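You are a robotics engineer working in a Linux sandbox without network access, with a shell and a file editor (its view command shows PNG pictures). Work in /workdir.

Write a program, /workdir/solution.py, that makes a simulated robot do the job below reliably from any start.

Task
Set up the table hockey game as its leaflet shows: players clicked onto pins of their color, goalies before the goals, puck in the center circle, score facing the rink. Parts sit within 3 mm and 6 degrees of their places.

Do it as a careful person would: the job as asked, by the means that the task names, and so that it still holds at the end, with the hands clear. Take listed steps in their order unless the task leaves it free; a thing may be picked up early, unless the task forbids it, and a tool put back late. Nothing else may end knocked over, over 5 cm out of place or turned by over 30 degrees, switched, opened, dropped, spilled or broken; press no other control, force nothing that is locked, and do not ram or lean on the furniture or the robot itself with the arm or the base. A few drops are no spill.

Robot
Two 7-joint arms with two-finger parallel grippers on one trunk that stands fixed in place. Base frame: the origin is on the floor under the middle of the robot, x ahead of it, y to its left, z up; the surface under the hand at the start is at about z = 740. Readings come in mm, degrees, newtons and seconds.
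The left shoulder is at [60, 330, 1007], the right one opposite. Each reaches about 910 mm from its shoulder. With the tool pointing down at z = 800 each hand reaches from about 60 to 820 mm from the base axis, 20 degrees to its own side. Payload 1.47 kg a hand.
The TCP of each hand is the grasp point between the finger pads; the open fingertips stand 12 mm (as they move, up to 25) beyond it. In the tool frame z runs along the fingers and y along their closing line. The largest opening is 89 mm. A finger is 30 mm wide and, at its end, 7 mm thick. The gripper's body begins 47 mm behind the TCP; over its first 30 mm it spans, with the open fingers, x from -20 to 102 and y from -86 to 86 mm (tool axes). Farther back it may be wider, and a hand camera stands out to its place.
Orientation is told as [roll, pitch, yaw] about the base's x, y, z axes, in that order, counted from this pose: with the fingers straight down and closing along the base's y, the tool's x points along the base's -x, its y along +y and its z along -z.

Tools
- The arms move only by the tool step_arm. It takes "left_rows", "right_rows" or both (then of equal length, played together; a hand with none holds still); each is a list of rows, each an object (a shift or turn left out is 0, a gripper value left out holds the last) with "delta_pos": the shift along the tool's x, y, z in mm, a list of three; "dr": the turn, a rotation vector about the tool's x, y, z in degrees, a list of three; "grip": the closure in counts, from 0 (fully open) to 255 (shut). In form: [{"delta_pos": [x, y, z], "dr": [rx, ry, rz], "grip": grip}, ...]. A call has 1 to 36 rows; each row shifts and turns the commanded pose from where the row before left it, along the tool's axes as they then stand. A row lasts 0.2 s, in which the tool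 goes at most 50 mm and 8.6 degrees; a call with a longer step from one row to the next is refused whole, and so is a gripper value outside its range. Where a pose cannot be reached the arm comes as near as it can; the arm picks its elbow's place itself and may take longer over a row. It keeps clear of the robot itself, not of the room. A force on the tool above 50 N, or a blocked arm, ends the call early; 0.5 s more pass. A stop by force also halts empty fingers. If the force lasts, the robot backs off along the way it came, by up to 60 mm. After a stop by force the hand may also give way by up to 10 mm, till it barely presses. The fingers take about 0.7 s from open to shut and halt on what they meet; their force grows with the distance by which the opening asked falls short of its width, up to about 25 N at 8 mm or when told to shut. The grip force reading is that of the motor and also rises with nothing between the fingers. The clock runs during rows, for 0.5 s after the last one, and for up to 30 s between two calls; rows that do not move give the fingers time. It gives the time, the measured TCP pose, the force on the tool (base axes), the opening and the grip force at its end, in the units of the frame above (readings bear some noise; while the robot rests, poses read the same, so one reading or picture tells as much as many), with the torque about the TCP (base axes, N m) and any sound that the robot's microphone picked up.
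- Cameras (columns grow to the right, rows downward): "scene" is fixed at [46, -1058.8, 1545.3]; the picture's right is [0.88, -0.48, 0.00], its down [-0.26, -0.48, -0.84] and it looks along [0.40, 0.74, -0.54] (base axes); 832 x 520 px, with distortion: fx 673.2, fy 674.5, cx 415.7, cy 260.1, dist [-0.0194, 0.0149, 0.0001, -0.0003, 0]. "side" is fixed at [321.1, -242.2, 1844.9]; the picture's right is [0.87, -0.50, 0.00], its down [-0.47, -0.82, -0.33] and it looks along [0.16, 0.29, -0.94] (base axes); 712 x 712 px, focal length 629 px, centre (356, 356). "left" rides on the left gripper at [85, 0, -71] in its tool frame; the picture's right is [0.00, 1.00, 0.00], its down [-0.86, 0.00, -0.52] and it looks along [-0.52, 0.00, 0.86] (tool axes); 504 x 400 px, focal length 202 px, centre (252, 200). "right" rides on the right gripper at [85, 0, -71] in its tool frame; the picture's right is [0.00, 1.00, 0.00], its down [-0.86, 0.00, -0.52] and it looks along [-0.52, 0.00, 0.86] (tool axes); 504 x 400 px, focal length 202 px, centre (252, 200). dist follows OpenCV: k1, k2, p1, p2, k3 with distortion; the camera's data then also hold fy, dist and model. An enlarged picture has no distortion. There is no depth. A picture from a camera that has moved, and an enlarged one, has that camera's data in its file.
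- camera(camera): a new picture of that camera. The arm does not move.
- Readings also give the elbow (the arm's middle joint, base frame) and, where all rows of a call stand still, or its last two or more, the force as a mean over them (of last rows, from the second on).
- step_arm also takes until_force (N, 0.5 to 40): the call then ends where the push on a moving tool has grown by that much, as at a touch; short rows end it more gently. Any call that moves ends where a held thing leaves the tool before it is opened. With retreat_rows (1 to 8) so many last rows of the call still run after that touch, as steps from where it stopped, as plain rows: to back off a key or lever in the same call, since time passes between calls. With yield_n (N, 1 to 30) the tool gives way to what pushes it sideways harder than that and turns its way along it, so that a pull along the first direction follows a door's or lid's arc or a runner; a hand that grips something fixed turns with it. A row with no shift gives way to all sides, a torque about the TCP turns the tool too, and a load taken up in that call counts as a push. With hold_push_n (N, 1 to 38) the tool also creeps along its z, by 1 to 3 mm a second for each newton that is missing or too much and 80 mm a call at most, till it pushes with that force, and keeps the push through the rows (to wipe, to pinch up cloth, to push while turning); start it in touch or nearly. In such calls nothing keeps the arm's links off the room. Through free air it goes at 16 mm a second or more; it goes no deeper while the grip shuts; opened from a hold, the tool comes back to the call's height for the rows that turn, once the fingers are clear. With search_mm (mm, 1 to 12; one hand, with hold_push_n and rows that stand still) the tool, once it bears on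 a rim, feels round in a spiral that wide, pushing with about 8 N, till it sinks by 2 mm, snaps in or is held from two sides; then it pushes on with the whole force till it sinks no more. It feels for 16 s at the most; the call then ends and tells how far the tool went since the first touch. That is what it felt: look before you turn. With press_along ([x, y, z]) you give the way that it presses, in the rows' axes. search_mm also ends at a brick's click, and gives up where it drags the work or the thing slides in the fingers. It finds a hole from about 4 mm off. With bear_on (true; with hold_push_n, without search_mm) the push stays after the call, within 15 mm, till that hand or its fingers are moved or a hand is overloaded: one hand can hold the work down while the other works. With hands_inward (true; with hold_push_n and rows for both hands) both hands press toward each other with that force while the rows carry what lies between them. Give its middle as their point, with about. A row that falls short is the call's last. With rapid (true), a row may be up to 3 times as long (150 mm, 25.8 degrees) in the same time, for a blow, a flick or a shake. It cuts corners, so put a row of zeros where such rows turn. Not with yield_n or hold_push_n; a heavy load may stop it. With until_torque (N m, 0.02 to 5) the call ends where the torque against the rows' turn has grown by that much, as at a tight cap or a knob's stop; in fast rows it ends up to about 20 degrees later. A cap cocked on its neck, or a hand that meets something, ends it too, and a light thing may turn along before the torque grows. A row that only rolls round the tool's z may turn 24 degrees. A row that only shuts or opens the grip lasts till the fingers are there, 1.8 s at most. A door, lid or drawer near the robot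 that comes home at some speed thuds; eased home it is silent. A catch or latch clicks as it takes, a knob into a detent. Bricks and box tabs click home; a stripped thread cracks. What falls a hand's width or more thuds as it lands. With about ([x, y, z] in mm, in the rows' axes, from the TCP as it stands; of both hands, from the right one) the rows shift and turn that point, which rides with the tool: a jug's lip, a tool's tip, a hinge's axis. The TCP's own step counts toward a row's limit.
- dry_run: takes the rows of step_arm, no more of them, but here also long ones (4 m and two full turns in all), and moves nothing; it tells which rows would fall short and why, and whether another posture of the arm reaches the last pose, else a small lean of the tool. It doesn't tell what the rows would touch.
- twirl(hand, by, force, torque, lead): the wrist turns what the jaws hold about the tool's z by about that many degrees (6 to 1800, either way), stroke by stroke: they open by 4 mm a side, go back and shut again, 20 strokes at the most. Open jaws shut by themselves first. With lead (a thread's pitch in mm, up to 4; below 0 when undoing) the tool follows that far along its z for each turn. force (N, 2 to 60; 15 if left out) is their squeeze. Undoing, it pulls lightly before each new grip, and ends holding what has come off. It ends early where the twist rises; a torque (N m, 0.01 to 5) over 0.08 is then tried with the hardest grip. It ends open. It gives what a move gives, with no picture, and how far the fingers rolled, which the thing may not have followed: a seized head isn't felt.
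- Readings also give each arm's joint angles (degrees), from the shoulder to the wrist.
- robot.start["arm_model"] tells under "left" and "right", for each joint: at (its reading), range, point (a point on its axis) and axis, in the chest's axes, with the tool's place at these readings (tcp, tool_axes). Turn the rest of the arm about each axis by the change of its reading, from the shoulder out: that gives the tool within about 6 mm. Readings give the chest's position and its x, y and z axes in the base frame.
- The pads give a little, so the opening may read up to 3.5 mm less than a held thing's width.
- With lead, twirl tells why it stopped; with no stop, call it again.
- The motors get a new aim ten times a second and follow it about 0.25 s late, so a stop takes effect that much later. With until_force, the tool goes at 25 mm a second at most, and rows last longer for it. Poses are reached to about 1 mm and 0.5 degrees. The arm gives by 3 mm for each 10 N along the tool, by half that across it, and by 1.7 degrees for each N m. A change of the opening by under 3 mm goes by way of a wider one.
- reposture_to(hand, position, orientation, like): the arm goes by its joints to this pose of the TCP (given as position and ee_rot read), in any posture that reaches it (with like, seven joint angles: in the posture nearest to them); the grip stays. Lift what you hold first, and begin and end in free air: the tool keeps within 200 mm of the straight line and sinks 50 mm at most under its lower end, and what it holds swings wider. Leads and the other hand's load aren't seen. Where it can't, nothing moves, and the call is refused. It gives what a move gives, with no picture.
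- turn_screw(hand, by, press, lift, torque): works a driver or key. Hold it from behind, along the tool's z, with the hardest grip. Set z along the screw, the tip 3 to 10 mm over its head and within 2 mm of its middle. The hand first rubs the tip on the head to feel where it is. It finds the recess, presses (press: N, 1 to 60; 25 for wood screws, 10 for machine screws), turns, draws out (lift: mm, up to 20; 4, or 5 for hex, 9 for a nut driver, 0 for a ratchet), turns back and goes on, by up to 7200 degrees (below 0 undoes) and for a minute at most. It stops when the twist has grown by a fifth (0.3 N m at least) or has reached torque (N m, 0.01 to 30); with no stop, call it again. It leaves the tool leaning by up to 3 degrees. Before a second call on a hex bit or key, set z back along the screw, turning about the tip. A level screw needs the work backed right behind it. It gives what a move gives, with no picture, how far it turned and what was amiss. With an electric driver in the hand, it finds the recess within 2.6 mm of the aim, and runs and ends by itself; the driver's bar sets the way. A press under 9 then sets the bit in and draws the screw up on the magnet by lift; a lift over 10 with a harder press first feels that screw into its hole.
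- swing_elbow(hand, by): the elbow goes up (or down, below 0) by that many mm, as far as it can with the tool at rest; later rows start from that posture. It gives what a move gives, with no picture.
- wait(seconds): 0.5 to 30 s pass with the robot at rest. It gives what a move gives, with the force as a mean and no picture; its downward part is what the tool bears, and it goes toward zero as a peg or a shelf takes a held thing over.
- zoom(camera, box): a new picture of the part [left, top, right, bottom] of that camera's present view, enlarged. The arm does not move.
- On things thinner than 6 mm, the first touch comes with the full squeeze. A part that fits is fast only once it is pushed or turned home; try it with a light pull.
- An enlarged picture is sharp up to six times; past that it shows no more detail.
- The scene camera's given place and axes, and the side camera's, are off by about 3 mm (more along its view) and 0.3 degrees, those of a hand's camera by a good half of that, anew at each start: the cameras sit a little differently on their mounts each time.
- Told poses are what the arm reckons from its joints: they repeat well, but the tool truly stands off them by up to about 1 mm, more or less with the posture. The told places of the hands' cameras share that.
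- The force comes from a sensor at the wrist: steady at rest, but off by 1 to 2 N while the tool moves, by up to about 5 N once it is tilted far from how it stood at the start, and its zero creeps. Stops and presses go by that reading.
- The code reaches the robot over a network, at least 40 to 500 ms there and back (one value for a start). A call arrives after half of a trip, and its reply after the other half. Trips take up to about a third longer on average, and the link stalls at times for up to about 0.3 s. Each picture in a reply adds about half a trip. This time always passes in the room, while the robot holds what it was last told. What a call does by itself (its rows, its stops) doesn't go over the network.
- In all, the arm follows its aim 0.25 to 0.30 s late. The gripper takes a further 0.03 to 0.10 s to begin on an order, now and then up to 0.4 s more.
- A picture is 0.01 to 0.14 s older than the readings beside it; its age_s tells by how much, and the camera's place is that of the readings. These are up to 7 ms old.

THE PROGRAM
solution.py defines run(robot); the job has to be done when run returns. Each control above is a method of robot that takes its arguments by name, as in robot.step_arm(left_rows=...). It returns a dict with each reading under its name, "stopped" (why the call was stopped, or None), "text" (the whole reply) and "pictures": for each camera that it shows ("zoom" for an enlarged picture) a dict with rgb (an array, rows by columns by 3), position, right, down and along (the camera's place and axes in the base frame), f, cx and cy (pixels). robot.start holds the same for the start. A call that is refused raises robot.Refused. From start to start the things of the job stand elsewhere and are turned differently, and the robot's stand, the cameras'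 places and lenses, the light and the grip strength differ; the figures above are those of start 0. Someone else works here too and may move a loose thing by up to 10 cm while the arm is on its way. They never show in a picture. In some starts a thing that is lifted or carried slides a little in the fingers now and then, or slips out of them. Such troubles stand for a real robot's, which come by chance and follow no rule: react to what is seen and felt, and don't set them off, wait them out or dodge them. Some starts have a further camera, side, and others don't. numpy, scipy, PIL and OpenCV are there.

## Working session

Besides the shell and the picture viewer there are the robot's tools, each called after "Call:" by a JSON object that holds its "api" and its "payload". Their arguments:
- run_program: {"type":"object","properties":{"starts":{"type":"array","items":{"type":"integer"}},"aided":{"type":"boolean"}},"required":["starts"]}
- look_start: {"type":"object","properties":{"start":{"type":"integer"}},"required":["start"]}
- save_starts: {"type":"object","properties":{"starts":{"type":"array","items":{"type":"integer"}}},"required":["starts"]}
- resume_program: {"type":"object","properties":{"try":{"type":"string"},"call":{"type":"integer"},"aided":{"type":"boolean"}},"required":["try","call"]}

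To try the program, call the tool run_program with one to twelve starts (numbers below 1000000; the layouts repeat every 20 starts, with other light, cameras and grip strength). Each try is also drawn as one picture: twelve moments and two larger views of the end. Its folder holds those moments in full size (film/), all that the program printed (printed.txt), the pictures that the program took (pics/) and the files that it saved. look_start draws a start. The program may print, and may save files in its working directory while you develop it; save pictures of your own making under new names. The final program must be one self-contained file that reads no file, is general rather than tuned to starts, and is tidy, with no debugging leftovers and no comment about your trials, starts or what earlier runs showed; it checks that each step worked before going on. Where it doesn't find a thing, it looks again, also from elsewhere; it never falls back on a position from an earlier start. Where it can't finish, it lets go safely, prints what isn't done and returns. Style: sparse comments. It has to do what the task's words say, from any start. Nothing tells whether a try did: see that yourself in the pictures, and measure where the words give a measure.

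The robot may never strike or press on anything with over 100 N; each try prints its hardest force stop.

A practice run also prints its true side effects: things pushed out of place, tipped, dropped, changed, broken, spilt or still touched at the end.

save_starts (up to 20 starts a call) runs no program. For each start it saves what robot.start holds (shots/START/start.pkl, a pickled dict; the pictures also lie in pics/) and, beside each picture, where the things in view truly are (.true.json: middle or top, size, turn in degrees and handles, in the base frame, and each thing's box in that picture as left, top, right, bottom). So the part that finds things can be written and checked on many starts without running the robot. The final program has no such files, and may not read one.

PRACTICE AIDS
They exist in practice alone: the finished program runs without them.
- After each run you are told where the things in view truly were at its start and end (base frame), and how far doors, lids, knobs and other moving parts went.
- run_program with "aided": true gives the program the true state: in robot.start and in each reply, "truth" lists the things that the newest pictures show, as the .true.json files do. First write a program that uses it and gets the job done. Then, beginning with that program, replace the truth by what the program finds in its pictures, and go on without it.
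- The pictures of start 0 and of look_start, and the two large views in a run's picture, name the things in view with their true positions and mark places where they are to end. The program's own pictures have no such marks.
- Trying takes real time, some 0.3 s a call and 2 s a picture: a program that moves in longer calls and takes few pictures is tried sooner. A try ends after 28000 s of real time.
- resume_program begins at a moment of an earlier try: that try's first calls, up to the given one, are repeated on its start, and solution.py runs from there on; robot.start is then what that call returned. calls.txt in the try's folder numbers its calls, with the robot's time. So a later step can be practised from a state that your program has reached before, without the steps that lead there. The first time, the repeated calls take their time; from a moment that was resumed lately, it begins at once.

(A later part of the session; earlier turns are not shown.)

```bash
cd /workdir && cat src/30_view.py src/40_arm.py
```

```text
# ---------------------------------------------------------------- pictures

# hue, its tolerance, and the saturation range, in the plane of log(R/G) and log(B/G)
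PAINTS = {'orange': (-52, 20, 0.95, 9), 'wood': (-57, 18, 0.36, 1.2), 'purple': (56, 26, 0.33, 9),
          'red': (-3, 18, 0.55, 9), 'blue': (130, 26, 0.36, 9), 'green': (-103, 16, 0.55, 9),
          'yellow': (-88, 14, 0.45, 9)}
LENS = frame((85, 0, -71.35), np.c_[(0, 1, 0), (-0.8558, 0, -0.5173), (-0.5173, 0, 0.8558)])


def ramp(value, low, high):
    return np.clip((value - low) / (high - low), 0, 1)


def sample(image, uv):
    """Bilinear values of an image at any array of pixel places."""
    flat = np.zeros((-(-uv[..., 0].size // 512) * 512 or 512, 2), np.float32)
    flat[:uv[..., 0].size] = uv.reshape(-1, 2)
    out = cv2.remap(image, flat.reshape(-1, 512, 2), None, cv2.INTER_LINEAR, borderMode=cv2.BORDER_REPLICATE)
    return out.reshape(len(flat), -1)[:uv[..., 0].size].reshape(uv.shape[:-1] + image.shape[2:])


class Camera:
    """What has been learnt about a hand camera: the error of its mount, and its colour cast."""

    def __init__(self):
        self.mount = np.zeros(6)
        self.tint = np.zeros(2)


class View:
    def __init__(self, picture, camera, tool=None, hand=None):
        self.rgb = picture['rgb'].astype(np.float32)
        self.told = frame(picture['position'], np.c_[picture['right'], picture['down'], picture['along']])
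        self.f, self.middle = picture['f'], np.array([picture['cx'], picture['cy']]) - 0.5
        self.camera, self.tool, self.hand = camera, tool, hand
        self.maps = {}
        self.align()

    def align(self):
        self.pose = self.told @ nudged(np.eye(4), self.camera.mount)
        self.eye = self.pose[:3, 3]

    def project(self, points):
        local = (points - self.eye) @ self.pose[:3, :3]
        return self.middle + self.f * local[..., :2] / np.maximum(local[..., 2:], 1e-3)

    def rays(self, uv):
        return unit(np.concatenate([(uv - self.middle) / self.f, np.ones_like(uv[..., :1])], -1) @ self.pose[:3, :3].T)

    def inside(self, uv, border=2):
        return ((uv > border) & (uv < np.array(self.rgb.shape[1::-1]) - 1 - border)).all(-1)

    def chroma(self):
        r, g, b = np.log(cv2.GaussianBlur(self.rgb, (0, 0), 0.8) + 3).transpose(2, 0, 1)
        return r - g - np.float32(self.camera.tint[0]), b - g - np.float32(self.camera.tint[1])

    def map(self, paint):
        """An image that is higher by about 1 on that paint than beside it."""
        if paint not in self.maps:
            if paint in PAINTS:
                hue, spread, low, high = PAINTS[paint]
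                a, b = self.chroma()
                strength = np.hypot(a, b)
                found = np.exp(-0.5 * (wrap(np.degrees(np.arctan2(b, a)) - hue) / spread) ** 4)
                found *= ramp(strength, 0.65 * low, 1.2 * low) * ramp(-strength, -1.2 * high, -0.85 * high)
            else:
                found = np.log2(cv2.GaussianBlur(self.rgb.max(2), (0, 0), 0.6) + 4) * (-1.3 if paint == 'black' else 1.3)
            self.maps[paint] = found.astype(np.float32)
        return self.maps[paint]

    def contrast(self, paints, inner, outer):
        """How well each pair of pixel places shows its paint ending between them (-1 to 1)."""
        result = np.zeros(inner.shape[:-1], np.float32)
        for paint in set(paints):
            k = paints == paint
            step = sample(self.map(paint), inner[k]) - sample(self.map(paint), outer[k])
            result[k] = np.clip(2 * abs(step) if paint == 'steel' else step, -1, 1)
        return result

    def outline(self, model, pose, others=()):
        """The model's visible outline: points in its own frame, pixel places, pixel normals, paints."""
        point, normal, paint = model.outline(apply(inv(pose), self.eye))
        world = apply(pose, point)
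        uv = self.project(world)
        keep = self.inside(uv) & (paint != 'none')
        blockers = list(others) + ([(self.hand, self.tool)] if self.hand else [])
        for blocker, place in blockers:
            eye, local = apply(inv(place), self.eye), apply(inv(place), world[keep])
            keep[keep] = blocker.cast(eye, unit(local - eye))[0] > norm(local - eye, axis=1) - 1
        across = self.project(apply(pose, point[keep] + normal[keep])) - uv[keep]
        # the picture is not square to off-axis rays, so the normal is taken from the projected tangent
        along = self.project(world[keep] + np.cross(normal[keep] @ pose[:3, :3].T, unit(world[keep] - self.eye))) - uv[keep]
        normal = unit(along[:, ::-1] * (1, -1))
        scale = (normal * across).sum(1, keepdims=True)
        return point[keep], uv[keep], normal * np.sign(scale), abs(scale[:, 0]), paint[keep]

    def edges(self, model, pose, reach, others=()):
        """Seeks the true edge within reach mm of each outline point."""
        point, uv, normal, scale, paint = self.outline(model, pose, others)
        if not len(point):
            return None
        span = np.maximum(reach * scale, 2.0)[:, None]
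        steps = np.linspace(-1, 1, 25) * span

        def at(shift):
            return uv[:, None] + (steps + shift)[..., None] * normal[:, None]
        side = np.clip(0.45 * scale, 1.2, 3.0)[:, None]
        slope = norm(sample(self.rgb, at(0.8)) - sample(self.rgb, at(-0.8)), axis=-1)
        fits = np.maximum(self.contrast(paint, at(-side), at(side)), 0) * self.inside(at(0))
        merit = fits * slope * np.exp(-0.9 * (steps / span) ** 2)
        rows, best = np.arange(len(point)), merit.argmax(1)
        near = np.clip(best[:, None] + (-1, 0, 1), 0, 24)
        bump = (fits * slope)[rows[:, None], near] ** 2 + 1e-9
        found = (steps[rows[:, None], near] * bump).sum(1) / bump.sum(1)
        weight = fits[rows, best] * ramp(slope[rows, best], 1.5, 6) * (best > 0) * (best < 24)
        return point, uv + found[:, None] * normal, normal / scale[:, None], weight


def solve(misses, weights, start, prior, tolerance):
    """Robust least squares about zero with prior deviations; misses(x) is in mm."""
    x = start.copy()
    for _ in range(3):
        r = misses(x)
        J = np.stack([(misses(x + 0.01 * e) - r) / 0.01 for e in np.eye(len(x))], 1)
        w = weights / (1 + (r / tolerance) ** 2) ** 2
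        x -= np.linalg.solve(J.T @ (J * w[:, None]) + np.diag(prior ** -2.0), J.T @ (w * r) + x / prior ** 2)
    return x


def fit(model, pose, views, prior, reaches=(3, 1.5, 0.8), others=(), pivot=None):
    """Fits a pose to the edges in the views. The prior's six deviations are in the pivot's frame.

    Returns the pose and the share of the outline that was found in place.
    """
    pivot = frame(pose[:3, 3]) if pivot is None else pivot
    rest, prior = inv(pivot) @ pose, np.array(prior, float) + 1e-3
    x = np.zeros(6)

    def placed(x):
        return pivot @ nudged(np.eye(4), x) @ rest

    def misses(x):
        T = placed(x)
        return np.concatenate([((v.project(apply(T, p)) - uv) * n).sum(1) for v, (p, uv, n, _) in seen])
    for reach in reaches:
        seen = [(v, e) for v in views if (e := v.edges(model, placed(x), reach, others))]
        if not seen:
            return pose, 0.0
        weights = np.concatenate([e[3] for _, e in seen])
        x = solve(misses, weights * 600 * len(seen) / max(len(weights), 60), x, prior, 0.6 * reach)
    return placed(x), float(np.mean(weights * (abs(misses(x)) < max(0.7, 0.6 * reaches[-1]))))


def match(model, poses, views, radius, step, side=1.0):
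    """The best of some poses, each tried at level shifts up to radius. Returns its score and the pose."""
    ticks = np.arange(-radius, radius + 0.01, step)
    shifts = grid(ticks, ticks, [0.0]).reshape(-1, 3)
    best = -1.0, poses[0]
    for pose in poses:
        total, count = np.zeros(len(shifts)), 0
        for view in views:
            point, _, normal, scale, paint = view.outline(model, pose)
            if len(point):
                uv = view.project(apply(pose, point)[:, None] + shifts)
                out = (normal * np.maximum(side * scale, 1.2)[:, None])[:, None]
                total += view.contrast(paint, uv - out, uv + out).sum(0)
                count += len(point)
        score = total / max(count, 0.06 * len(model.owner))
        if score.max() > best[0]:
            best = float(score.max()), shifted(pose, shifts[score.argmax()])
    return best


# ---------------------------------------------------------------- arms

DOWN = np.diag([-1.0, 1.0, -1.0])
SIDES = {'left': 1, 'right': -1}


def tool_pose(position, yaw, pitch=0.0):
    return frame(position, turn(Z * yaw) @ turn(Y * pitch) @ DOWN)


def swing_and_twist(T):
    axis = np.cross(Z, -T[:3, 2])
    swing = unit(axis) * math.degrees(math.atan2(norm(axis), -T[2, 2]))
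    return swing, heading((turn(-swing) @ T[:3, :3] @ DOWN)[:, 0])


def cross(a, b):
    return np.array([a[1] * b[2] - a[2] * b[1], a[2] * b[0] - a[0] * b[2], a[0] * b[1] - a[1] * b[0]])


class Arm:
    def __init__(self, robot, side):
        self.robot, self.side, self.sign = robot, side, SIDES[side]
        self.shoulder = np.array([60, 330 * self.sign, 1007.0])
        self.camera = Camera()
        self.read(robot.start)
        self.aim = self.pose

    def read(self, reply):
        def value(name):
            return reply[f'{self.side}_{name}']
        self.pose = frame(value('position'), Rotation.from_euler('xyz', value('ee_rot'), degrees=True).as_matrix() @ DOWN)
        self.joints, self.opening = np.array(value('joint angles')), value('grip_width')
        self.force = np.array(value('contact_force'))
        return reply

    def posture(self, T):
        """The joint angles with the elbow straight up, and the wrist's distance from the shoulder."""
        upper, fore = 297.67, 351.16
        z = T[:3, 2]
        flange = T[:3, 3] - self.shoulder - 246.8 * z
        out = flange * (1, 1, 0)
        out = unit(out - z * (out @ z))
        for _ in range(6):
            wrist = flange - 76 * out
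            span, azimuth = math.hypot(*wrist), math.atan2(wrist[1], wrist[0])
            bend = math.acos(max(-1, min(1, (span ** 2 - upper ** 2 - fore ** 2) / (2 * upper * fore))))
            j2 = (math.atan2(math.hypot(*wrist[:2]), wrist[2]) - 0.1773
                  - math.atan2(fore * math.sin(bend), upper + fore * math.cos(bend)))
            j4 = bend + 0.3998
            level = np.array([math.cos(azimuth), math.sin(azimuth), 0])
            forearm, across = level * math.sin(j2 + j4) + Z * math.cos(j2 + j4), cross(Z, level)
            hinge = unit(cross(forearm, z))
            hinge *= math.copysign(1, hinge @ across)
            out = unit(out + cross(z, hinge))
        j5 = math.atan2(cross(across, hinge) @ forearm, across @ hinge)
        j6 = math.atan2(cross(forearm, z) @ hinge, forearm @ z)
        j7 = math.atan2(cross(out, T[:3, 0]) @ z, out @ T[:3, 0])
        s = -self.sign
        return np.degrees([s * azimuth, j2, 0, j4, s * j5, j6, s * j7]), span

    def slack(self, T):
        """How far inside the arm's reach a pose lies; below 0 it is outside."""
        joints, span = self.posture(T)
        return min(642 - span, span - 140, 3 * (165 - abs(joints[6])), 3 * (65 - abs(joints[4])))

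    def bearing(self, T):
        return heading(T[:3, 3] - self.shoulder)

    def between(self, A, B, shares):
        """Poses on the straight way from A to B, turning the way round that the last joint allows."""
        (swing_a, twist_a), (swing_b, twist_b) = swing_and_twist(A), swing_and_twist(B)
        roll = self.bearing(B) - self.bearing(A) + self.sign * (self.posture(B)[0][6] - self.posture(A)[0][6])
        roll += wrap(twist_b - twist_a - roll)
        return [frame(A[:3, 3] + s * (B - A)[:3, 3], turn(swing_a + s * (swing_b - swing_a))
                      @ turn(Z * (twist_a + s * roll)) @ DOWN) for s in shares]

    def rows(self, poses, speed):
        rows, last = [], self.aim
        for pose in poses:
            probe = [last] + self.between(last, pose, np.arange(1, 9) / 8)
            need = 8 * max(max(norm(d[:3]) / speed, norm(d[3:]) / 42) for d in map(offset, probe, probe[1:]))
            count = math.ceil(need * 5 * 1.3 + 0.01)
            t = np.arange(1, count + 1) / count
            for T in self.between(last, pose, 0.4 * t + 0.6 * t * t * (3 - 2 * t)):
                step = inv(last) @ T
                rows.append({'delta_pos': step[:3, 3].tolist(), 'dr': turn_of(step[:3, :3]).tolist()})
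                last = T
        return rows

    def play(self, rows, **options):
        return self.read(self.robot.step_arm(**{f'{self.side}_rows': rows}, **options))

    def move(self, *poses, speed=240, opening=None, **options):
        """Goes through the poses; tells whether the last was reached."""
        rows = self.rows(poses, speed)
        if opening is not None:
            rows[0]['grip'] = self.counts(opening)
        for i in range(0, len(rows), 36):
            self.reply = self.play(rows[i:i + 36], **options)
            if self.reply['stopped'] or 'commanded pose is now' in self.reply['text']:
                self.aim = self.pose
                return False
        self.aim = poses[-1]
        return True

    @staticmethod
    def counts(opening):
        return int(np.interp(opening, [0, 8, 18.9, 36.7, 54.1, 72.1, 88.7], [255, 230, 200, 150, 100, 50, 0]))

    def grip(self, opening):
        self.reply = self.play([{'grip': self.counts(opening)}])
        return self.opening

    def repose(self, T):
        angles = Rotation.from_matrix(T[:3, :3] @ DOWN).as_euler('xyz', degrees=True)
        self.read(self.robot.reposture_to(hand=self.side, position=T[:3, 3].tolist(), orientation=angles.tolist(),
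                                          like=self.posture(T)[0].tolist()))
        self.aim = T if norm(offset(T, self.pose)) < 4 else self.pose

    def look(self, point=None, zoom=1.0):
        """A picture, enlarged about a point in the room."""
        size = np.array([504, 400])
        middle = size / 2
        if point is not None:
            local = apply(inv(self.pose @ LENS), point)
            middle = np.clip(middle + 201.5 * local[:2] / max(local[2], 1), size / 2 / zoom, size - size / 2 / zoom)
        corners = np.round(np.r_[middle - size / 2 / zoom, middle + size / 2 / zoom]).astype(int)
        picture = self.robot.zoom(camera=self.side, box=corners.tolist())['pictures']['zoom']
        return View(picture, self.camera, self.pose, Model(hand_solids(self.opening), 50))
```

```bash
cd /workdir && cat dev/build.py dev/lib.py dev/exp1.py dev/exp2.py
```

```text
import glob,sys
src=''.join(open(f).read() for f in sorted(glob.glob('/workdir/src/[0-9]*.py')))
for f in sys.argv[1:]: src+='\n\n'+open(f).read()
open('/workdir/solution.py','w').write(src.rstrip()+'\n')
compile(src,'s','exec'); print(src.count('\n'),'lines')
import glob,pickle,json,sys,time,os
for _f in sorted(glob.glob('/workdir/src/[0-9]*.py')):
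    exec(compile(open(_f).read(),_f,'exec'),globals())
np.set_printoptions(precision=2,suppress=True,linewidth=200)
def load(r): return pickle.load(open(f'/workdir/runs/{r}/out.pkl','rb'))
COL={'orange':(255,255,0),'purple':(0,255,0),'wood':(0,255,255),'black':(255,0,255),'white':(255,0,0),'red':(0,255,255),'blue':(255,255,0),'green':(255,0,0),'steel':(0,255,0),'yellow':(255,0,0)}
def draw(v,items,k=1,rot=True,gain=1.0):
    im=cv2.resize(np.clip(v.rgb*gain,0,255).astype('u1'),None,fx=k,fy=k,interpolation=cv2.INTER_CUBIC)
    for m,T in items:
        p,uv,n,s,pa=v.outline(m,T)
        for q,c in zip(uv,pa):
            x,y=np.round((q+.5)*k-.5).astype(int); im[y:y+1+(k>1),x:x+1+(k>1)]=COL.get(c,(255,255,255))
    return im[::-1,::-1] if rot else im
def sheet(ims,n=4,name='/workdir/my/t.png'):
    ims=list(ims)
    while len(ims)%n: ims.append(ims[0]*0)
    cv2.imwrite(name,np.vstack([np.hstack(ims[j:j+n]) for j in range(0,len(ims),n)])[...,::-1])
def show(T): return f'{T[:3,3].round(2)} yaw {heading(T[:3,0]):.2f} lean {lean(T):.2f}'
def refine(build,P,free,groups,reaches=(2,1.2,.8,.6),pp=(3,3,3,3,3,5),cams=(),sig=1.5,verbose=True):
    """build(P)->solids; groups: list of [pose,views]; free: names in P"""
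    P={k:np.array(v,float) for k,v in P.items()}
    idx=[(k,j) for k in free for j in range(P[k].size)]
    n=len(idx); x=np.zeros(n+6*len(groups)+6*len(cams)); m0=[c.mount.copy() for c in cams]
    prior=np.r_[np.full(n,sig),np.tile(np.array(pp)+1e-3,len(groups)),np.tile([2,2,3,.25,.25,.25],len(cams))]
    def par(x):
        Q={k:v.copy() for k,v in P.items()}
        for (k,j),d in zip(idx,x): Q[k].flat[j]+=d
        return Q
    def setc(x):
        for i,c in enumerate(cams): c.mount=m0[i]+x[n+6*len(groups)+6*i:][:6]
        for g in groups:
            for v in g[1]: v.align()
    for reach in reaches:
        setc(x); M=Model(build(par(x)),P.get('step',1.0)); seen=[]
        for gi,(T,views) in enumerate(groups):
            T=nudged(T,x[n+6*gi:][:6])
            for v in views:
                e=v.edges(M,T,reach)
                if not e: continue
                u=np.einsum('kij,nkj->nki',M.to_unit,e[0][:,None]-M.centre)
                r=np.where(M.shape==BALL,norm(u,axis=2),np.where(M.shape==ROD,np.maximum(norm(u[...,:2],axis=2),abs(u[...,2])),abs(u).max(2)))
                o=abs(r-1).argmin(1)
                seen.append((gi,v,o,u[np.arange(len(o)),o],e))
        def misses(x):
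            setc(x); S=build(par(x)); c=np.array([s[2] for s in S]); A=np.array([s[3] for s in S])
            return np.concatenate([((v.project(apply(nudged(groups[gi][0],x[n+6*gi:][:6]),c[o]+np.einsum('nij,nj->ni',A[o],u)))-e[1])*e[2]).sum(1) for gi,v,o,u,e in seen])
        w=np.concatenate([s[4][3] for s in seen])
        x=solve(misses,w*3,x,prior,.6*reach); r=misses(x)
        if verbose: print('reach',reach,'n',len(r),'rms',np.sqrt(np.average(np.minimum(r*r,1),weights=w)).round(3),'w',w.mean().round(2))
    for gi,g in enumerate(groups): g[0]=nudged(g[0],x[n+6*gi:][:6])
    Q=par(x)
    if verbose:
        for k in free: print(k,Q[k].round(2).tolist())
        for g in groups: print(show(g[0]))
        for c in cams: print('mount',c.mount)
    return Q
def V_(d,cam=None):
    if cam is None:
        cam=Camera(); cam.mount=d['mount']; cam.tint=d['tint']
    v=View(d,cam); T=d.get('tool'); v.tool=T if isinstance(T,np.ndarray) else v.told@inv(LENS); v.hand=Model(hand_solids(d.get('w',88.7)),50)
    return v
def truth(s):
    T={}
    for f in glob.glob(f'/workdir/shots/{s%20}/pics/*.true.json'):
        for t in json.load(open(f))['things']: T[(t['name'],tuple(t['centre']))]=t
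    return list(T.values())
import pickle,time
np.set_printoptions(precision=2,suppress=True,linewidth=200)
def show(T): return f'{T[:3,3].round(2)} yaw {heading(T[:3,0]):.2f} lean {lean(T):.2f}'
LOG={}
def keep(name,v,**kw): LOG[name]=dict(rgb=v.rgb.astype('u1'),position=v.told[:3,3],right=v.told[:3,0],down=v.told[:3,1],along=v.told[:3,2],f=v.f,cx=v.middle[0]+.5,cy=v.middle[1]+.5,tool=v.tool,mount=v.camera.mount.copy(),tint=v.camera.tint.copy(),**kw)
RINK=Model(rink_solids(),2.5)
def calibrate(T,V,cams):
    x=np.zeros(6+6*len(cams))
    def setx(x):
        for i,c in enumerate(cams): c.mount=x[6+6*i:12+6*i]
        for v in V: v.align()
    for reach in (7,4,2,1.2,1):
        setx(x); seen=[(v,e) for v in V if (e:=v.edges(RINK,nudged(T,x[:6]),reach))]
        def misses(x):
            setx(x); A=nudged(T,x[:6])
            return np.concatenate([((v.project(apply(A,p)) - uv) * n).sum(1) for v, (p, uv, n, _) in seen])
        w=np.concatenate([e[3] for _,e in seen])
        x=solve(misses,w*.2,x,np.r_[9,9,1,.01,.01,2,np.tile([1.5,1.5,4,.2,.2,.2],len(cams))],.6*reach); r=misses(x)
    print('rink',show(nudged(T,x[:6])),x[6:].round(2),'rms',np.sqrt(np.average(np.minimum(r*r,1),weights=w)).round(3))
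    return nudged(T,x[:6])
def park(A): return tool_pose((210,590*A.sign,1080),-120*A.sign)
def run(robot):
    try: go(robot)
    finally: pickle.dump(LOG,open('out.pkl','wb'))
def go(robot):
    L,R=Arm(robot,'left'),Arm(robot,'right')
    things=robot.start['truth']
    L.repose(park(L)); R.repose(tool_pose((420,-250,1020),-90))
    v=R.look(); ticks=grid(np.arange(300,700,4.),np.arange(-300,200,4.),[756.])[:,:,0]; sc=0
    for x,y in PINS:
        for c,sg in TEAMS.items():
            uv=v.project(ticks+(y,-sg*x,0)); sc=sc+sample(v.map(c),uv)*v.inside(uv)
    p=ticks.reshape(-1,3)[ndimage.gaussian_filter(sc,1).argmax()]; rink=upright(p[0],p[1],740,-90); print(p)
    V=[]
    for A in (R,L):
        s=A.sign
        for x,y,z,yaw in ((-30,90,1000,90),(-40,70,880,90),(-20,40,860,180),(-40,60,880,260)):
            A.move(tool_pose((p[0]+x,p[1]+s*y,z),s*yaw)); V.append(A.look(A.pose[:3,3]*(1,1,0)+Z*756+A.pose[:3,0]*30,1.4)); keep(f'cal{len(V)}',V[-1])
            print(A.side,offset(A.pose,A.aim),offset(V[-1].tool,A.pose),A.joints)
        A.move(shifted(A.aim,Z*150),park(A))
    rink=calibrate(rink,V,[L.camera,R.camera])
    def truth(name,r,near):
        T=[t for t in r.get('truth',[]) if name in t['name']]
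        return min(T,key=lambda t:norm(np.array(t['centre'][:2])-near[:2])) if T else None
    def job(A,name,k,model,off,z0,G,target,opening,width,prior,depth,err=(0,0,0),mode='plain'):
        t=sorted([t for t in things if name in t['name']],key=lambda t:norm(np.array(t['centre'])-A.shoulder))[k]
        P=upright(*t['centre'][:2],z0,t['yaw'])@frame(-np.array(off,float)); Q=rink@target
        opts=[(P@frame(R=turn(Z*a))@G0,Q@frame(R=turn(Z*b))@G0,a,b,G0) for G0 in (G,G@frame(R=turn(Z*180))) for a in ((0,180) if 'screen' in name else (0,45,90,135) if 'post' in name or 'puck' in name else (0,)) for b in ((0,90,180) if 'post' in name or 'puck' in name else (0,))]
        _,_,a,b,G=max(opts,key=lambda o:min(A.slack(o[0]),A.slack(o[1]),60)+(5 if o[4][0,0]>0 else 0))
        P=P@frame(R=turn(Z*a)); Q=Q@frame(R=turn(Z*b)); tag=f'{name}{k}'
        print('====',tag,'t',robot_t(A),'truth',show(P),'slack',A.slack(P@G),A.slack(Q@G))
        hover=shifted(P@G,Z*100); top=lambda T:shifted(T,Z*max(0,960-T[2,3]))
        A.move(top(A.aim),top(hover),hover,opening=opening)
        v=A.look(apply(P,(0,0,G[2,3]*.6)),2.6)
        s,P=match(model,[P@frame(R=turn(Z*y)) for y in (-5,0,5)],[v],4,1); P,q=fit(model,P,[v],(3,3,.3,0,0,5)); keep(tag+' pick',v,P=P,w=A.opening)
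        print(' seen',show(P),round(s,2),round(q,2))
        A.move(P@G,speed=120); print(' down',offset(A.pose,A.aim)); w=A.grip(0); print(' width',w,A.force)
        H=inv(A.pose)@P
        A.move(shifted(A.aim,Z*60),speed=120)
        def inhand(tag2,H):
            v=A.look(apply(A.pose@H,(0,0,G[2,3]*.4)),2.2)
            T,q=fit(model,v.tool@H,[v],prior,pivot=v.tool); keep(tag+tag2,v,P=T,w=A.opening)
            print(' inhand',tag2,offset(inv(v.tool)@T,H),round(q,2),A.opening)
            return inv(v.tool)@T,v
        H,v=inhand(' lift',H)
        A.move(top(A.aim),top(Q@inv(H)),shifted(Q,Z*(depth+8))@inv(H),speed=200)
        H,v=inhand(' hover',H)
        K,q=fit(RINK,rink,[v],(1.5,1.5,.7,0,0,.15),(2,1.2,.8),others=[(model,v.tool@H)],pivot=frame(Q[:3,3])); Q2=K@inv(rink)@Q
        print(' rink',offset(Q2,Q),round(q,2)); Q2=shifted(Q2,err)
        A.move(shifted(Q2,Z*(depth+3))@inv(H),speed=60); print(' above',offset(A.pose,A.aim))
        def rep(s): print(' ',s,'left',offset(A.pose@H,Q2),'F',A.force,'w',A.opening,'|',A.reply['stopped'],[l for l in A.reply['text'].split('\n') if any(k in l for k in('sound','click','hear','search','went','felt'))])
        if mode=='plain':
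            for f in ((3,) if 'puck' in name else (5,10,15)):
                A.move(shifted(Q2,-Z*8)@inv(H),speed=15,until_force=f); rep(f'until{f}')
        else:
            A.move(shifted(Q2,-Z*8)@inv(H),speed=15,until_force=4); rep('until4')
            A.reply=A.play([{}]*4,hold_push_n=20,search_mm=4); A.aim=A.pose; rep('search'); print(A.reply['text'][:600])
        H,v=inhand(' in',H)
        A.grip(width+9); A.move(shifted(A.pose,Z*90),speed=120)
        v=A.look(apply(Q,(0,0,G[2,3]*.6)),2.2); T,q=fit(model,Q,[v],(3,3,3,1,1,5)); keep(tag+' end',v,P=T,w=A.opening)
        t=truth(name,robot.camera(camera=A.side),Q[:3,3])
        print(' end',offset(T,Q),round(q,2),'truth',t and (t['centre'],t['yaw'],t['tilt'],t['foot_top_z']),'want',apply(Q,off))
    robot_t=lambda A:A.reply['t']
    g=lambda x,z,yaw:tool_pose((x,0,z),yaw)
    goal=Model(goal_solids(),1); sk=Model(figure_solids('purple',0),1); go_=Model(figure_solids('purple',1),1)
    fp=(2,1,2,3,4,8); flat=(2,.3,2,.3,3,.5)
    job(L,'toy goal',0,goal,(-12,0,0),740,g(-8,32,0),upright(-155,0,16),85,66,flat,8)
    job(L,'purple toy goalie',0,go_,(3.3,-4.3,0),740,g(0,58,90),upright(-126,0,16),46,26,fp,8)
    job(L,'purple toy skater',0,sk,(3.3,-4.3,0),740,g(0,50,90),upright(-92,58,16),44,24,fp,8)
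    job(L,'purple toy skater',1,sk,(3.3,-4.3,0),740,g(0,50,90),upright(-92,-58,16),44,24,fp,8,err=(1.5,0,0))
    job(L,'purple toy skater',2,sk,(3.3,-4.3,0),740,g(0,50,90),upright(34,-74,16),44,24,fp,8,err=(2.2,2,0),mode='search')
    job(L,'puck',0,Model(disc('black',0,0,0,10,11),1),(0,0,0),740,g(0,27,90),upright(0,0,16),40,22,(2,1,2,.3,1,0),0)
    job(L,'screen',0,Model(screen_solids(),1),(0,0,0),745,g(0,68,0),upright(-201,0,28,90),24,6,flat,12)
    L.move(shifted(L.aim,Z*100),park(L))
    post=Model(disc('steel',0,0,0,100,5),1)
    job(R,'post',0,post,(0,0,0),745,g(0,92,0),upright(-40,116,22),28,10,(2,.3,2,.3,3,0),18)
    job(R,'post',1,post,(0,0,0),745,g(0,92,0),upright(40,116,22),28,10,(2,.3,2,.3,3,0),18)
    job(R,'toy scoreboard',0,Model(board_solids(),1),(0,0,0),740,g(0,44,0),upright(0,116,108),42,22,flat,16)
    R.move(shifted(R.aim,Z*50),park(R))
def run(robot):
    try: go2(robot)
    finally: pickle.dump(LOG,open('out.pkl','wb'))
def go2(robot):
    L,R=Arm(robot,'left'),Arm(robot,'right')
    L.repose(park(L)); R.repose(tool_pose((420,-250,1020),-90)); print('after repose',offset(R.pose,R.aim))
    def both(tag):
        r=robot.camera(camera='right'); v=View(r['pictures']['right'],R.camera)
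        print(tag,'read',offset(R.pose,R.aim),'pic',offset(v.tool,R.aim))
    R.move(tool_pose((450,-150,880),-90)); both('moved'); print(R.reply['text'])
    both('again'); R.read(robot.wait(seconds=1)); both('wait'); R.play([{}]*3); both('still')
    A0=R.aim
    for d in (X,Y,Z):
        for i,s in enumerate((.4,.4,.4,.4,.4,-.4,-.4,-.4,-.4,-.4)):
            R.move(shifted(R.aim,d*s)); both(f'{d} {s}')
    for d in (Z*10,-Z*10,X*10,-X*10,Y*10,-Y*10,Z*10,-Z*10):
        R.move(shifted(R.aim,d),speed=40); both(f'{d}')
    R.move(tool_pose((450,-250,1000),-90))
    rng=np.random.default_rng(0); out=[]
    for i in range(150):
        r=rng.uniform(150,300) if i%3 else rng.uniform(660,820); az=rng.uniform(-60,70) if i%3 else rng.uniform(-10,50)
        p=R.shoulder*(1,1,0)+turn(Z*az)@X*r+Z*rng.choice([790,880,950]); tilt=rng.choice([0,10,20,30,45]); ta=rng.uniform(0,360)
        T=frame(p,turn(turn(Z*ta)@X*tilt)@turn(Z*rng.uniform(0,360))@DOWN)
        last=R.aim; rows=[]
        for P in R.between(last,T,np.arange(1,13)/12):
            st=inv(last)@P; rows.append({'delta_pos':st[:3,3].tolist(),'dr':turn_of(st[:3,:3]).tolist()}); last=P
        t=robot.dry_run(right_rows=rows)['text']; out.append((T,R.posture(T),t))
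    LOG['dry']=out
```

View /workdir/start0/pics/000_scene.png

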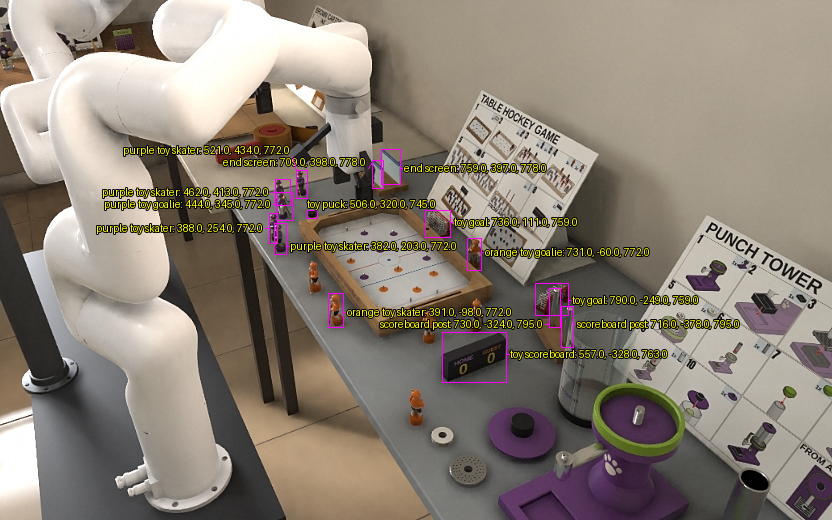

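View /workdir/start0/pics/000_side.png

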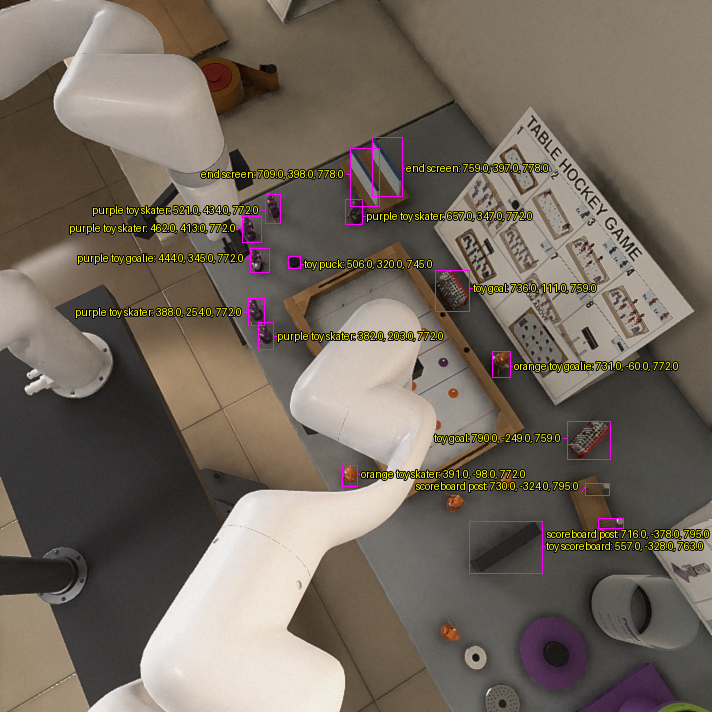

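```bash
cd /workdir && cat runs/013_start1/printed.txt | cut -c1-260 | head -150; ls shots/0 shots/0/pics; cat shots/0/pics/000_scene.true.json | head -c 2500
```

```text
[ 472. -120.  756.]
right [-0.1  0.5 -0.1  0.  -0.1  0.1] [ 0.18  0.29 -0.14 -0.01 -0.17 -0.07] [ 15.1 -14.5   2.2 126.6   0.5  67.8 -73. ]
right [ 0.   0.1  0.  -0.1 -0.1  0.1] [-0.04  0.49  0.06  0.09 -0.14 -0.06] [ 16.4  -6.7   4.3 139.7   0.6  46.9 -69.9]
right [ 0.2  0.2  0.5  0.1  0.2 -0. ] [ 0.45  0.4  -0.39 -0.03 -0.16 -0.01] [ 14.9   1.1   8.5 134.8   0.   44.3  23.4]
right [-0.3  -0.2   0.1   0.02 -0.1   0.  ] [ 0.75  0.71  0.32  0.   -0.14  0.06] [ 12.2  -6.2   9.6 139.2   1.4  46.9 100.8]
left [ 0.1 -0.4 -0.8  0.   0.  -0.2] [ 0.    0.42  0.08  0.02 -0.08  0.06] [ -3.2  14.8  52.3  99.6 -12.3  71.7 -38.1]
left [ 0.   0.1 -0.6  0.1 -0.   0. ] [ 0.25 -0.18 -0.13 -0.09 -0.09 -0.09] [  1.8  24.8  49.  109.3 -22.4  56.  -29. ]
left [ 0.6  0.2 -0.5 -0.1  0.2  0.1] [ 0.37  0.26 -0.21 -0.01 -0.1  -0.16] [ 21.2  28.   29.  101.5 -15.9  54.7  56.6]
left [ 0.5   0.1   0.7  -0.21 -0.06  0.2 ] [ 0.02  0.33 -0.5   0.02 -0.06 -0.12] [ 29.4  19.1  18.5 108.3  -7.3  53.5 131.5]
rink [ 470.67 -119.73  740.43] yaw -89.91 lean 0.00 [-1.17  0.29  0.34 -0.19  0.16 -0.09 -1.13 -0.94  4.15 -0.14 -0.13 -0.18] rms 0.32
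==== toy goal0 t 42.6 truth [287.21  36.26 740.  ] yaw 154.00 lean 0.00 slack 147.7813561118528 113.89660526784945
 seen [282.59  40.62 740.  ] yaw 149.30 lean 0.00 0.0 0.01
 down [0.23 0.96 0.4  0.24 0.21 0.2 ]
 width 26.5 [ 0.2 -0.2  0.6]
 inhand  lift [-1.05 -0.   -1.29  0.   -0.21 -0.  ] 0.02 26.5
 inhand  hover [-0.07  0.    0.03 -0.   -0.    0.  ] 0.04 26.5
 rink [-0.42  0.11 -0.09 -0.   -0.   -0.03] 0.45
 above [-0.71  0.04 -0.01 -0.11  0.    0.03]
  until5 left [-0.91  0.48  0.81 -0.11  0.    0.03] F [ 0.6 -0.1  0.8] w 26.5 | stopped in row 7 (left hand): the force on the tool changed by as much as was asked; the commanded pose now lies on the row's line, as far along as the tool got []
  until10 left [ 0.29 -0.62  1.01 -0.11  0.    0.03] F [ 0.3 -0.3  0.7] w 26.5 | stopped in row 4 (left hand): the force on the tool changed by as much as was asked; the commanded pose now lies on the row's line, as far along as the tool got []
  until15 left [-0.01  0.38  0.71 -0.11  0.    0.03] F [0.5 0.1 0. ] w 22.1 | stopped in row 4 (left hand): the force on the tool changed by as much as was asked; the commanded pose now lies on the row's line, as far along as the tool got []
 inhand  in [-0.88  0.   -0.98 -0.   -0.19  0.01] 0.04 22.1
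 end [-0.   -0.08 -0.02 -0.01 -0.   -0.31] 0.01 truth ([468.0, 56.0, 788.0], -61.0, 0, [756.0, 821.0]) want [470.4   47.27 756.43]
==== purple toy goalie0 t 71.7 truth [299.08  25.69 740.  ] yaw 154.00 lean 0.00 slack 158.2838598151174 164.9957716691722
 seen [303.2   21.98 740.  ] yaw 148.88 lean 0.00 0.01 0.0
 down [-0.   -0.18 -0.1   0.46  0.19  0.12]
 width 0.0 [ 0.2 -0.1  0.2]
 inhand  lift [-0.37 -0.53 -0.18  0.47 -0.25  0.16] 0.02 0.0
 inhand  hover [ 1.58  1.13  0.16 -1.04  1.23  0.58] 0.01 0.0
 rink [-0.75 -0.1   0.03  0.   -0.    0.  ] 0.31
 above [-0.82 -0.69  0.35  0.23 -0.18  0.04]
  until5 left [-0.64  0.13 -8.44  0.23 -0.18  0.04] F [0.3 0.1 0. ] w 0.0 | None []
  until10 left [-0.54  0.03 -8.14  0.23 -0.18  0.04] F [ 0.5 -0.1  0. ] w 0.0 | None []
  until15 left [-0.54  0.13 -8.24  0.23 -0.18  0.04] F [0.5 0.  0. ] w 0.0 | None []
 inhand  in [-2.24  1.08  0.31 -1.21 -1.89 -6.19] 0.11 0.0
 end [-2.24 -0.21  0.57 -0.01  0.04  1.1 ] 0.05 truth ([468.0, 56.0, 788.0], -61.0, 0, [756.0, 821.0]) want [466.17   2.97 756.43]
==== purple toy skater0 t 102.4 truth [335.15 266.42 740.  ] yaw 26.00 lean 0.00 slack 53.539900882336184 124.50606801754202
 seen [337.36 265.18 740.12] yaw 26.59 lean 0.00 0.59 0.59
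 down [-0.66  0.12  0.58  0.13 -0.04 -0.19]
 width 23.9 [ 0.4 -0.1  0.2]
 inhand  lift [ 1.61 -0.82 -2.27  0.25  0.43  0.65] 0.73 23.9
 inhand  hover [-0.18  0.13 -0.16 -0.19 -0.18 -1.54] 0.46 23.9
 rink [-0.27 -0.02  0.42 -0.    0.   -0.09] 0.3
 above [-0.32 -0.42  0.1   0.07  0.06 -0.02]
  until5 left [-0.37 -0.34  1.29 -0.03  0.06 -0.02] F [0.6 0.1 0.7] w 23.9 | stopped in row 7 (left hand): the force on the tool changed by as much as was asked; the commanded pose now lies on the row's line, as far along as the tool got ['heard: snap']
  until10 left [-0.29 -0.35  1.3  -0.03 -0.04 -0.02] F [0.5 0.2 1.1] w 23.9 | stopped in row 5 (left hand): the force on the tool changed by as much as was asked; the commanded pose now lies on the row's line, as far along as the tool got []
  until15 left [-0.37 -0.34  1.29 -0.03  0.06 -0.02] F [0.2 0.6 1.2] w 23.9 | stopped in row 5 (left hand): the force on the tool changed by as much as was asked; the commanded pose now lies on the row's line, as far along as the tool got []
 inhand  in [-0.47  0.06  0.13 -0.06 -0.26 -0.92] 0.41 23.9
 end [-1.73 -0.21 -1.13 -0.05 -0.44 -0.51] 0.36 truth ([524.0, -30.0, 788.0], -91.0, 0, [756.0, 821.0]) want [524.23 -30.94 756.43]
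==== purple toy skater1 t 130.4 truth [328.97 130.84 740.  ] yaw -151.00 lean 0.00 slack 105.39046706416764 164.99526628716308
 seen [327.42 131.54 740.06] yaw -150.67 lean 0.00 0.54 0.5
 down [ 0.48  1.26  0.04  0.41 -0.11  0.07]
 width 23.5 [ 0.6 -0.3  0.4]
 inhand  lift [ 0.99 -1.12 -1.67 -0.15  0.54 -0.3 ] 0.61 23.5
 inhand  hover [-0.27 -0.07 -0.19  0.02 -0.39  0.03] 0.5 23.5
 rink [-0.79 -0.18  0.18 -0.   -0.   -0.02] 0.29
 above [ 0.84  0.74 -0.19  0.18  0.05 -0.28]
  until5 left [ 0.88  0.88 10.81  0.18 -0.05 -0.28] F [ 0.2 -0.3  1.1] w 23.5 | stopped in row 3 (left hand): the force on the tool changed by as much as was asked; the commanded pose now lies on the row's line, as far along as the tool got []
  until10 left [ 1.08  0.58 10.81  0.18 -0.05 -0.28] F [ 0.2 -0.1  1. ] w 23.5 | stopped in row 5 (left hand): the force on the tool changed by as much as was asked; the commanded pose now lies on the row's line, as far along as the tool got []
  until15 left [-0.01  1.11 10.11  0.08  0.05  0.22] F [-0.4 -1.3  0.3] w 23.5 | stopped in row 6 (left hand): the force on the tool changed by as much as was asked; the commanded pose now lies on the row's line, as far along as the tool got []
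 inhand  in [-0.28 -0.33 -0.22  0.44 -0.61 -0.5 ] 0.47 23.5
 end [-1.57 -0.    0.17 -0.16 -0.25 -0.03] 0.41 truth ([408.0, -30.0, 790.0], -90.0, 0, [757.0, 822.0]) want [408.23 -31.13 756.43]
==== purple toy skater2 t 154.1 truth [393.24 219.37 740.  ] yaw -89.00 lean 0.00 slack 121.73317566188086 124.43783393039644
 seen [392.18 217.91 740.06] yaw -88.86 lean 0.00 0.48 0.49
 down [ 0.82 -0.11 -0.16  0.3   0.21 -0.14]
 width 23.9 [ 0.9 -0.4  0.1]
 inhand  lift [ 0.82 -0.09 -2.15  0.07  0.13  1.04] 0.52 23.9
 inhand  hover [-0.27 -0.01 -0.01 -0.07 -0.2  -1.66] 0.45 23.9
 rink [-0.84 -0.24 -0.13 -0.   -0.   -0.01] 0.65
 above [ 1.1  -0.59  0.23 -0.1   0.07  0.17]
  until4 left [ 0.84 -0.69 11.23 -0.    0.07  0.17] F [ 0.3 -0.3  0.7] w 23.9 | stopped in row 3 (left hand): the force on the tool changed by as much as was asked; the commanded pose now lies on the row's line, as far along as the tool got []
  search left [-2.36 -1.86  1.93 -0.2   0.07  0.07] F [ 0.5 -0.8  0.6] w 23.9 | stopped in row 4 (left hand): it sank and bears again, or is held from two sides; the commanded pose is now the measured one ['the left tool went since the first touch: [-3.2, -0.7
t: 176.5
left_position: [396.0, -154.0, 806.2]
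left_ee_rot: [-0.1, -0.1, 179.4]
left_contact_force: [0.5, -0.8, 0.6]
left_mean force: [-0.44, 0.66, 8.01]
left_ft_torque: [0.02, 0.03, 0.02]
left_grip_width: 23.9
left_finger_force: 27.6
left_joint angles: [47.3, 34.0, 9.3, 97.8, -6.9, 48.9, 59.0]
left_elbow: [194.1, 172.0, 1220.9]
right_position: [209.8, -589.6, 1080.1]
right_ee_rot: [-0.1, 0.0, 120.1]
right_contact_force: [0.3, -0.3, -0.2]
right_mean force: [0.01, -0.18, -0.2]
right_ft_torque: [0.04, 0.05, 0.01]
right_grip_width: 88.8
right_finger_force: 0.1
right_joint angles: [-1.0, -48.9, -3
 inhand  in [-0.31  0.01  0.1   0.02 -0.08 -0.44] 0.44 23.9
 end [-1.11  0.   -0.36 -0.19 -0.68 -0.78] 0.37 truth ([392.0, -156.0, 788.0], -91.0, 0, [756.0, 821.0]) want [ 392.43 -157.15  756.43]
==== puck0 t 179.7 truth [491. 256. 740.] yaw 124.00 lean 0.00 slack 80.22701083863078 106.4746318723295
 seen [492.46 255.89 739.99] yaw 125.64 lean 0.00 0.92 0.85
 down [ 0.54  0.21  0.51 -0.   -0.   -0.14]
 width 22.1 [ 0.1 -0.5  0.7]
 inhand  lift [-2.03 -0.24  2.21  0.01  0.24  0.  ] 1.0 22.1
 inhand  hover [ 0.05  0.04 -0.05  0.    0.25 -0.  ] 0.79 22.1
 rink [-1.04 -0.33  0.27  0.   -0.    0.  ] 0.68
 above [ 0.83  0.01  0.05  0.21  0.11 -0.16]
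  until3 left [ 0.37  0.03 -2.65  0.21  0.11 -0.06] F [ 0.  -0.2  0.6] w 22.1 | stopped in row 5 (left hand): the force on the tool changed by as much as was asked; the commanded pose now lies on the row's line, as far along as the tool got []
 inhand  in [ 0.26 -0.01 -0.24  0.02  0.28 -0.  ] 0.79 22.1
 end [ 0.65 -0.44 -3.83  0.52 -0.02 -0.08] 1.0 truth ([473.0, -120.0, 761.0], -137.0, 0, [756.0, 766.0]) want [ 470.67 -119.73  756.43]
==== screen0 t 205.9 truth [558. 237. 745.] yaw -85.00 lean 0.00 slack 165.0 164.99607738905183
 seen [558.65 236.07 744.96] yaw -85.02 lean 0.00 0.73 0.75
 down [-0.35  0.13 -0.06 -0.21  0.08 -0.08]
 width 5.7 [ 0.1 -0.6  0.3]
 inhand  lift [-0.21  0.3   0.36 -0.09  1.2   0.05] 0.48 5.7
 inhand  hover [-0.17 -0.01  2.06  0.21  0.29 -0.08] 0.54 5.7
 rink [-0.48  0.06 -0.06 -0.   -0.    0.03] 0.19
 above [-0.49  0.27 -0.3  -0.38 -0.18 -0.01]
  until5 left [-0.07 -0.45 -3.71 -0.18 -0.18 -0.01] F [-0.2  0.   1.1] w 5.7 | stopped in row 10 (left hand): the force on the tool changed by as much as was asked; the commanded pose now lies on the row's line, as far along as the tool got []
  until10 left [ 0.23 -0.48 -3.81  0.12 -0.18 -0.02] F [-3.4  1.5  8. ] w 5.7 | None []
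  until15 left [ 0.35 -0.58 -3.81  0.12 -0.28 -0.02] F [-3.4  1.4  8.1] w 5.7 | None []
 inhand  in [ 0.82 -0.57  0.54  0.55  2.06 -0.16] 0.61 5.7
 end [-0.74  0.22 -4.21  0.27 -0.54  0.23] 0.61 truth ([470.0, 82.0, 799.0], 0.0, 0, [766.0, 832.0]) want [470.35  81.27 768.43]
==== post0 t 21.7 truth [ 646. -468.  745.] yaw -123.00 lean 0.00 slack 108.39328892271908 124.18983676861819
 seen [ 649.59 -463.85  745.06] yaw -128.00 lean 0.00 0.64 0.63
 down [0.11 1.65 0.94 0.   0.   0.3 ]
 width 10.1 [ 0.3 -0.3  0. ]
 inhand  lift [4.46 0.78 0.13 0.28 2.97 0.  ] 0.81 10.1
 inhand  hover [-0.42  0.4   1.33  0.04 -0.37  0.  ] 0.84 10.1
 rink [-0.13  0.1  -0.02 -0.   -0.   -0.04] 0.43
 above [-1.24  1.76  1.34 -0.   -0.02  0.25]
  until5 left [-0.2   1.99 -3.76 -0.1  -0.02  0.25] F [-0.8 -0.2  3.6] w 10.1 | None []
  until10 left [-0.2   1.99 -3.76 -0.1  -0.02  0.25] F [-0.7 -0.3  3.6] w 10.1 | None []
  until15 left [-0.2   1.99 -3.76 -0.1  -0.02  0.25] F [-0.7 -0.2  3.6] w 10.1 | None []
 inhand  in [-0.09  0.    1.6   0.1  -0.93 -0.  ] 0.67 10.1
 end [ 0.62  0.76 -0.34  0.82 -0.3  -0.01] 0.64 truth ([586.0, -80.0, 810.0], -85.0, 0, [760.0, 860.0]) want [586.61 -79.54 762.43]
==== post1 t 261.8 truth [ 677. -422.  745.] yaw -123.00 lean 0.00 slack 86.82154403274922 153.16535086113544
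 seen [ 677.37 -421.01  745.  ] yaw -128.00 lean 0.00 0.62 0.59
 down [-0.67  1.81  1.    0.08 -0.06 -0.  ]
 width 10.1 [ 0.5 -0.3 -0.1]
 inhand  lift [-0.74  1.41  1.32  0.08  0.08  0.  ] 0.64 10.1
 inhand  hover [-0.07  0.19  0.41  0.33  0.28  0.  ] 0.88 10.1
 rink [-0.21  0.24 -0.07 -0.   -0.    0.01] 0.51
 above [-0.41  1.47  1.61 -0.16 -0.2  -0.1 ]
  until5 left [-0.54  1.1  -4.09 -0.16 -0.1  -0.1 ] F [-0.9 -0.4  3.5] w 10.1 | None []
  until10 left [-0.28  1.1  -4.09 -0.16 -0.2  -0.1 ] F [-0.6 -0.3  3.5] w 10.1 | None []
  until15 left [-0.18  1.1  -4.09 -0.16 -0.2  -0.1 ] F [-0.6 -0.3  3.4] w 10.1 | None []
 inhand  in [ 0.8  -0.06  0.05  0.12  0.56 -0.  ] 0.66 10.1
 end [0.39 0.4  2.46 1.6  0.09 0.01] 0.72 truth ([586.0, -160.0, 810.0], -86.0, 0, [760.0, 860.0]) want [ 586.74 -159.54  762.43]
==== toy scoreboard0 t 284.9 truth [ 558. -437.  740.] yaw -76.00 lean 0.00 slack 165.0 131.35081890463368
 seen [ 558.46 -436.34  739.9 ] yaw -75.55 lean 0.00 0.23 0.26
 down [-0.36  1.74  1.    0.1   0.03  0.15]
 width 22.1 [ 0.1 -0.3  0.2]
 inhand  lift [-0.34  0.44 -0.26  0.01 -0.2  -0.1 ] 0.71 22.1
 inhand  hover [ 0.44 -0.    1.57  0.02  1.06  0.1 ] 0.79 22.1
 rink [-0.03  0.42 -0.4  -0.   -0.    0.02] 0.34
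 above [-0.76  1.73  1.22  0.23 -0.03 -0.07]
shots/0:
pics
start.pkl

shots/0/pics:
000_left.json
000_left.png
000_left.true.json
000_right.json
000_right.png
000_right.true.json
000_scene.json
000_scene.png
000_scene.true.json
000_side.json
000_side.png
000_side.true.json
{"time_s": 0.0, "things": [{"name": "toy goal", "centre": [736.0, 111.0, 759.0], "size": [34.0, 70.0, 38.0], "yaw": 0.0, "tilt": 0, "foot_top_z": [740.0, 778.0], "box": [425, 210, 450, 237]}, {"name": "end screen", "centre": [759.0, 397.0, 778.0], "size": [110.0, 6.0, 66.0], "yaw": -91.0, "tilt": 0, "foot_top_z": [745.0, 811.0], "box": [381, 149, 400, 184]}, {"name": "scoreboard post", "centre": [716.0, -378.0, 795.0], "size": [10.0, 10.0, 100.0], "yaw": -105.0, "tilt": 0, "foot_top_z": [745.0, 845.0], "box": [561, 306, 573, 347]}, {"name": "toy goal", "centre": [790.0, -249.0, 759.0], "size": [34.0, 70.0, 38.0], "yaw": -77.0, "tilt": 0, "foot_top_z": [740.0, 778.0], "box": [535, 283, 568, 315]}, {"name": "end screen", "centre": [709.0, 398.0, 778.0], "size": [110.0, 6.0, 66.0], "yaw": -91.0, "tilt": 0, "foot_top_z": [745.0, 811.0], "box": [372, 160, 383, 188]}, {"name": "scoreboard post", "centre": [730.0, -324.0, 795.0], "size": [10.0, 10.0, 100.0], "yaw": -105.0, "tilt": 0, "foot_top_z": [745.0, 845.0], "box": [549, 288, 560, 327]}, {"name": "toy scoreboard", "centre": [557.0, -328.0, 763.0], "size": [120.0, 22.0, 46.0], "yaw": 1.0, "tilt": 0, "foot_top_z": [740.0, 786.0], "box": [442, 332, 506, 382]}, {"name": "toy puck", "centre": [506.0, 320.0, 745.0], "size": [22.0, 22.0, 10.0], "yaw": 175.0, "tilt": 0, "foot_top_z": [740.0, 750.0], "box": [307, 210, 317, 218]}, {"name": "purple toy goalie", "centre": [444.0, 345.0, 772.0], "size": [28.0, 29.0, 65.0], "yaw": 48.0, "tilt": 0, "foot_top_z": [740.0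, 805.0], "box": [277, 192, 292, 220]}, {"name": "purple toy skater", "centre": [388.0, 254.0, 772.0], "size": [28.0, 29.0, 65.0], "yaw": -99.0, "tilt": 0, "foot_top_z": [740.0, 805.0], "box": [269, 213, 277, 243]}, {"name": "purple toy skater", "centre": [462.0, 413.0, 772.0], "size": [28.0, 29.0, 65.0], "yaw": 41.0, "tilt": 0, "foot_top_z": [740.0, 805.0], "box": [275, 179, 290, 205]}, {"name": "purple toy skater", "centre": [521.0, 434.0, 772.0], "size": [28.0, 29.0, 65.0], "yaw": -60.0, "tilt": 0, "foot_top_z": [740.0, 805.0], "box": [296, 170, 307, 198]}, {"name": "purple toy skater", "centre": [382.0, 203.0, 772.0], "size": [28.0, 29.0, 65.0], "yaw": -98.0, "tilt": 0, "foot_top_z": [740.0, 805.0], "box": [274, 223, 286, 254]}, {"name": "purple toy skater", "centre": [657.0, 347.0, 772.0], "size": [28.0, 29.0, 65.0], "yaw": -170.0, "tilt": 0, "foot_top_z": [740.0, 805.0]}, {"name": "orange toy goalie", "centre": [731.0, -60.0, 772.0], "size": [28.0, 29.0
```

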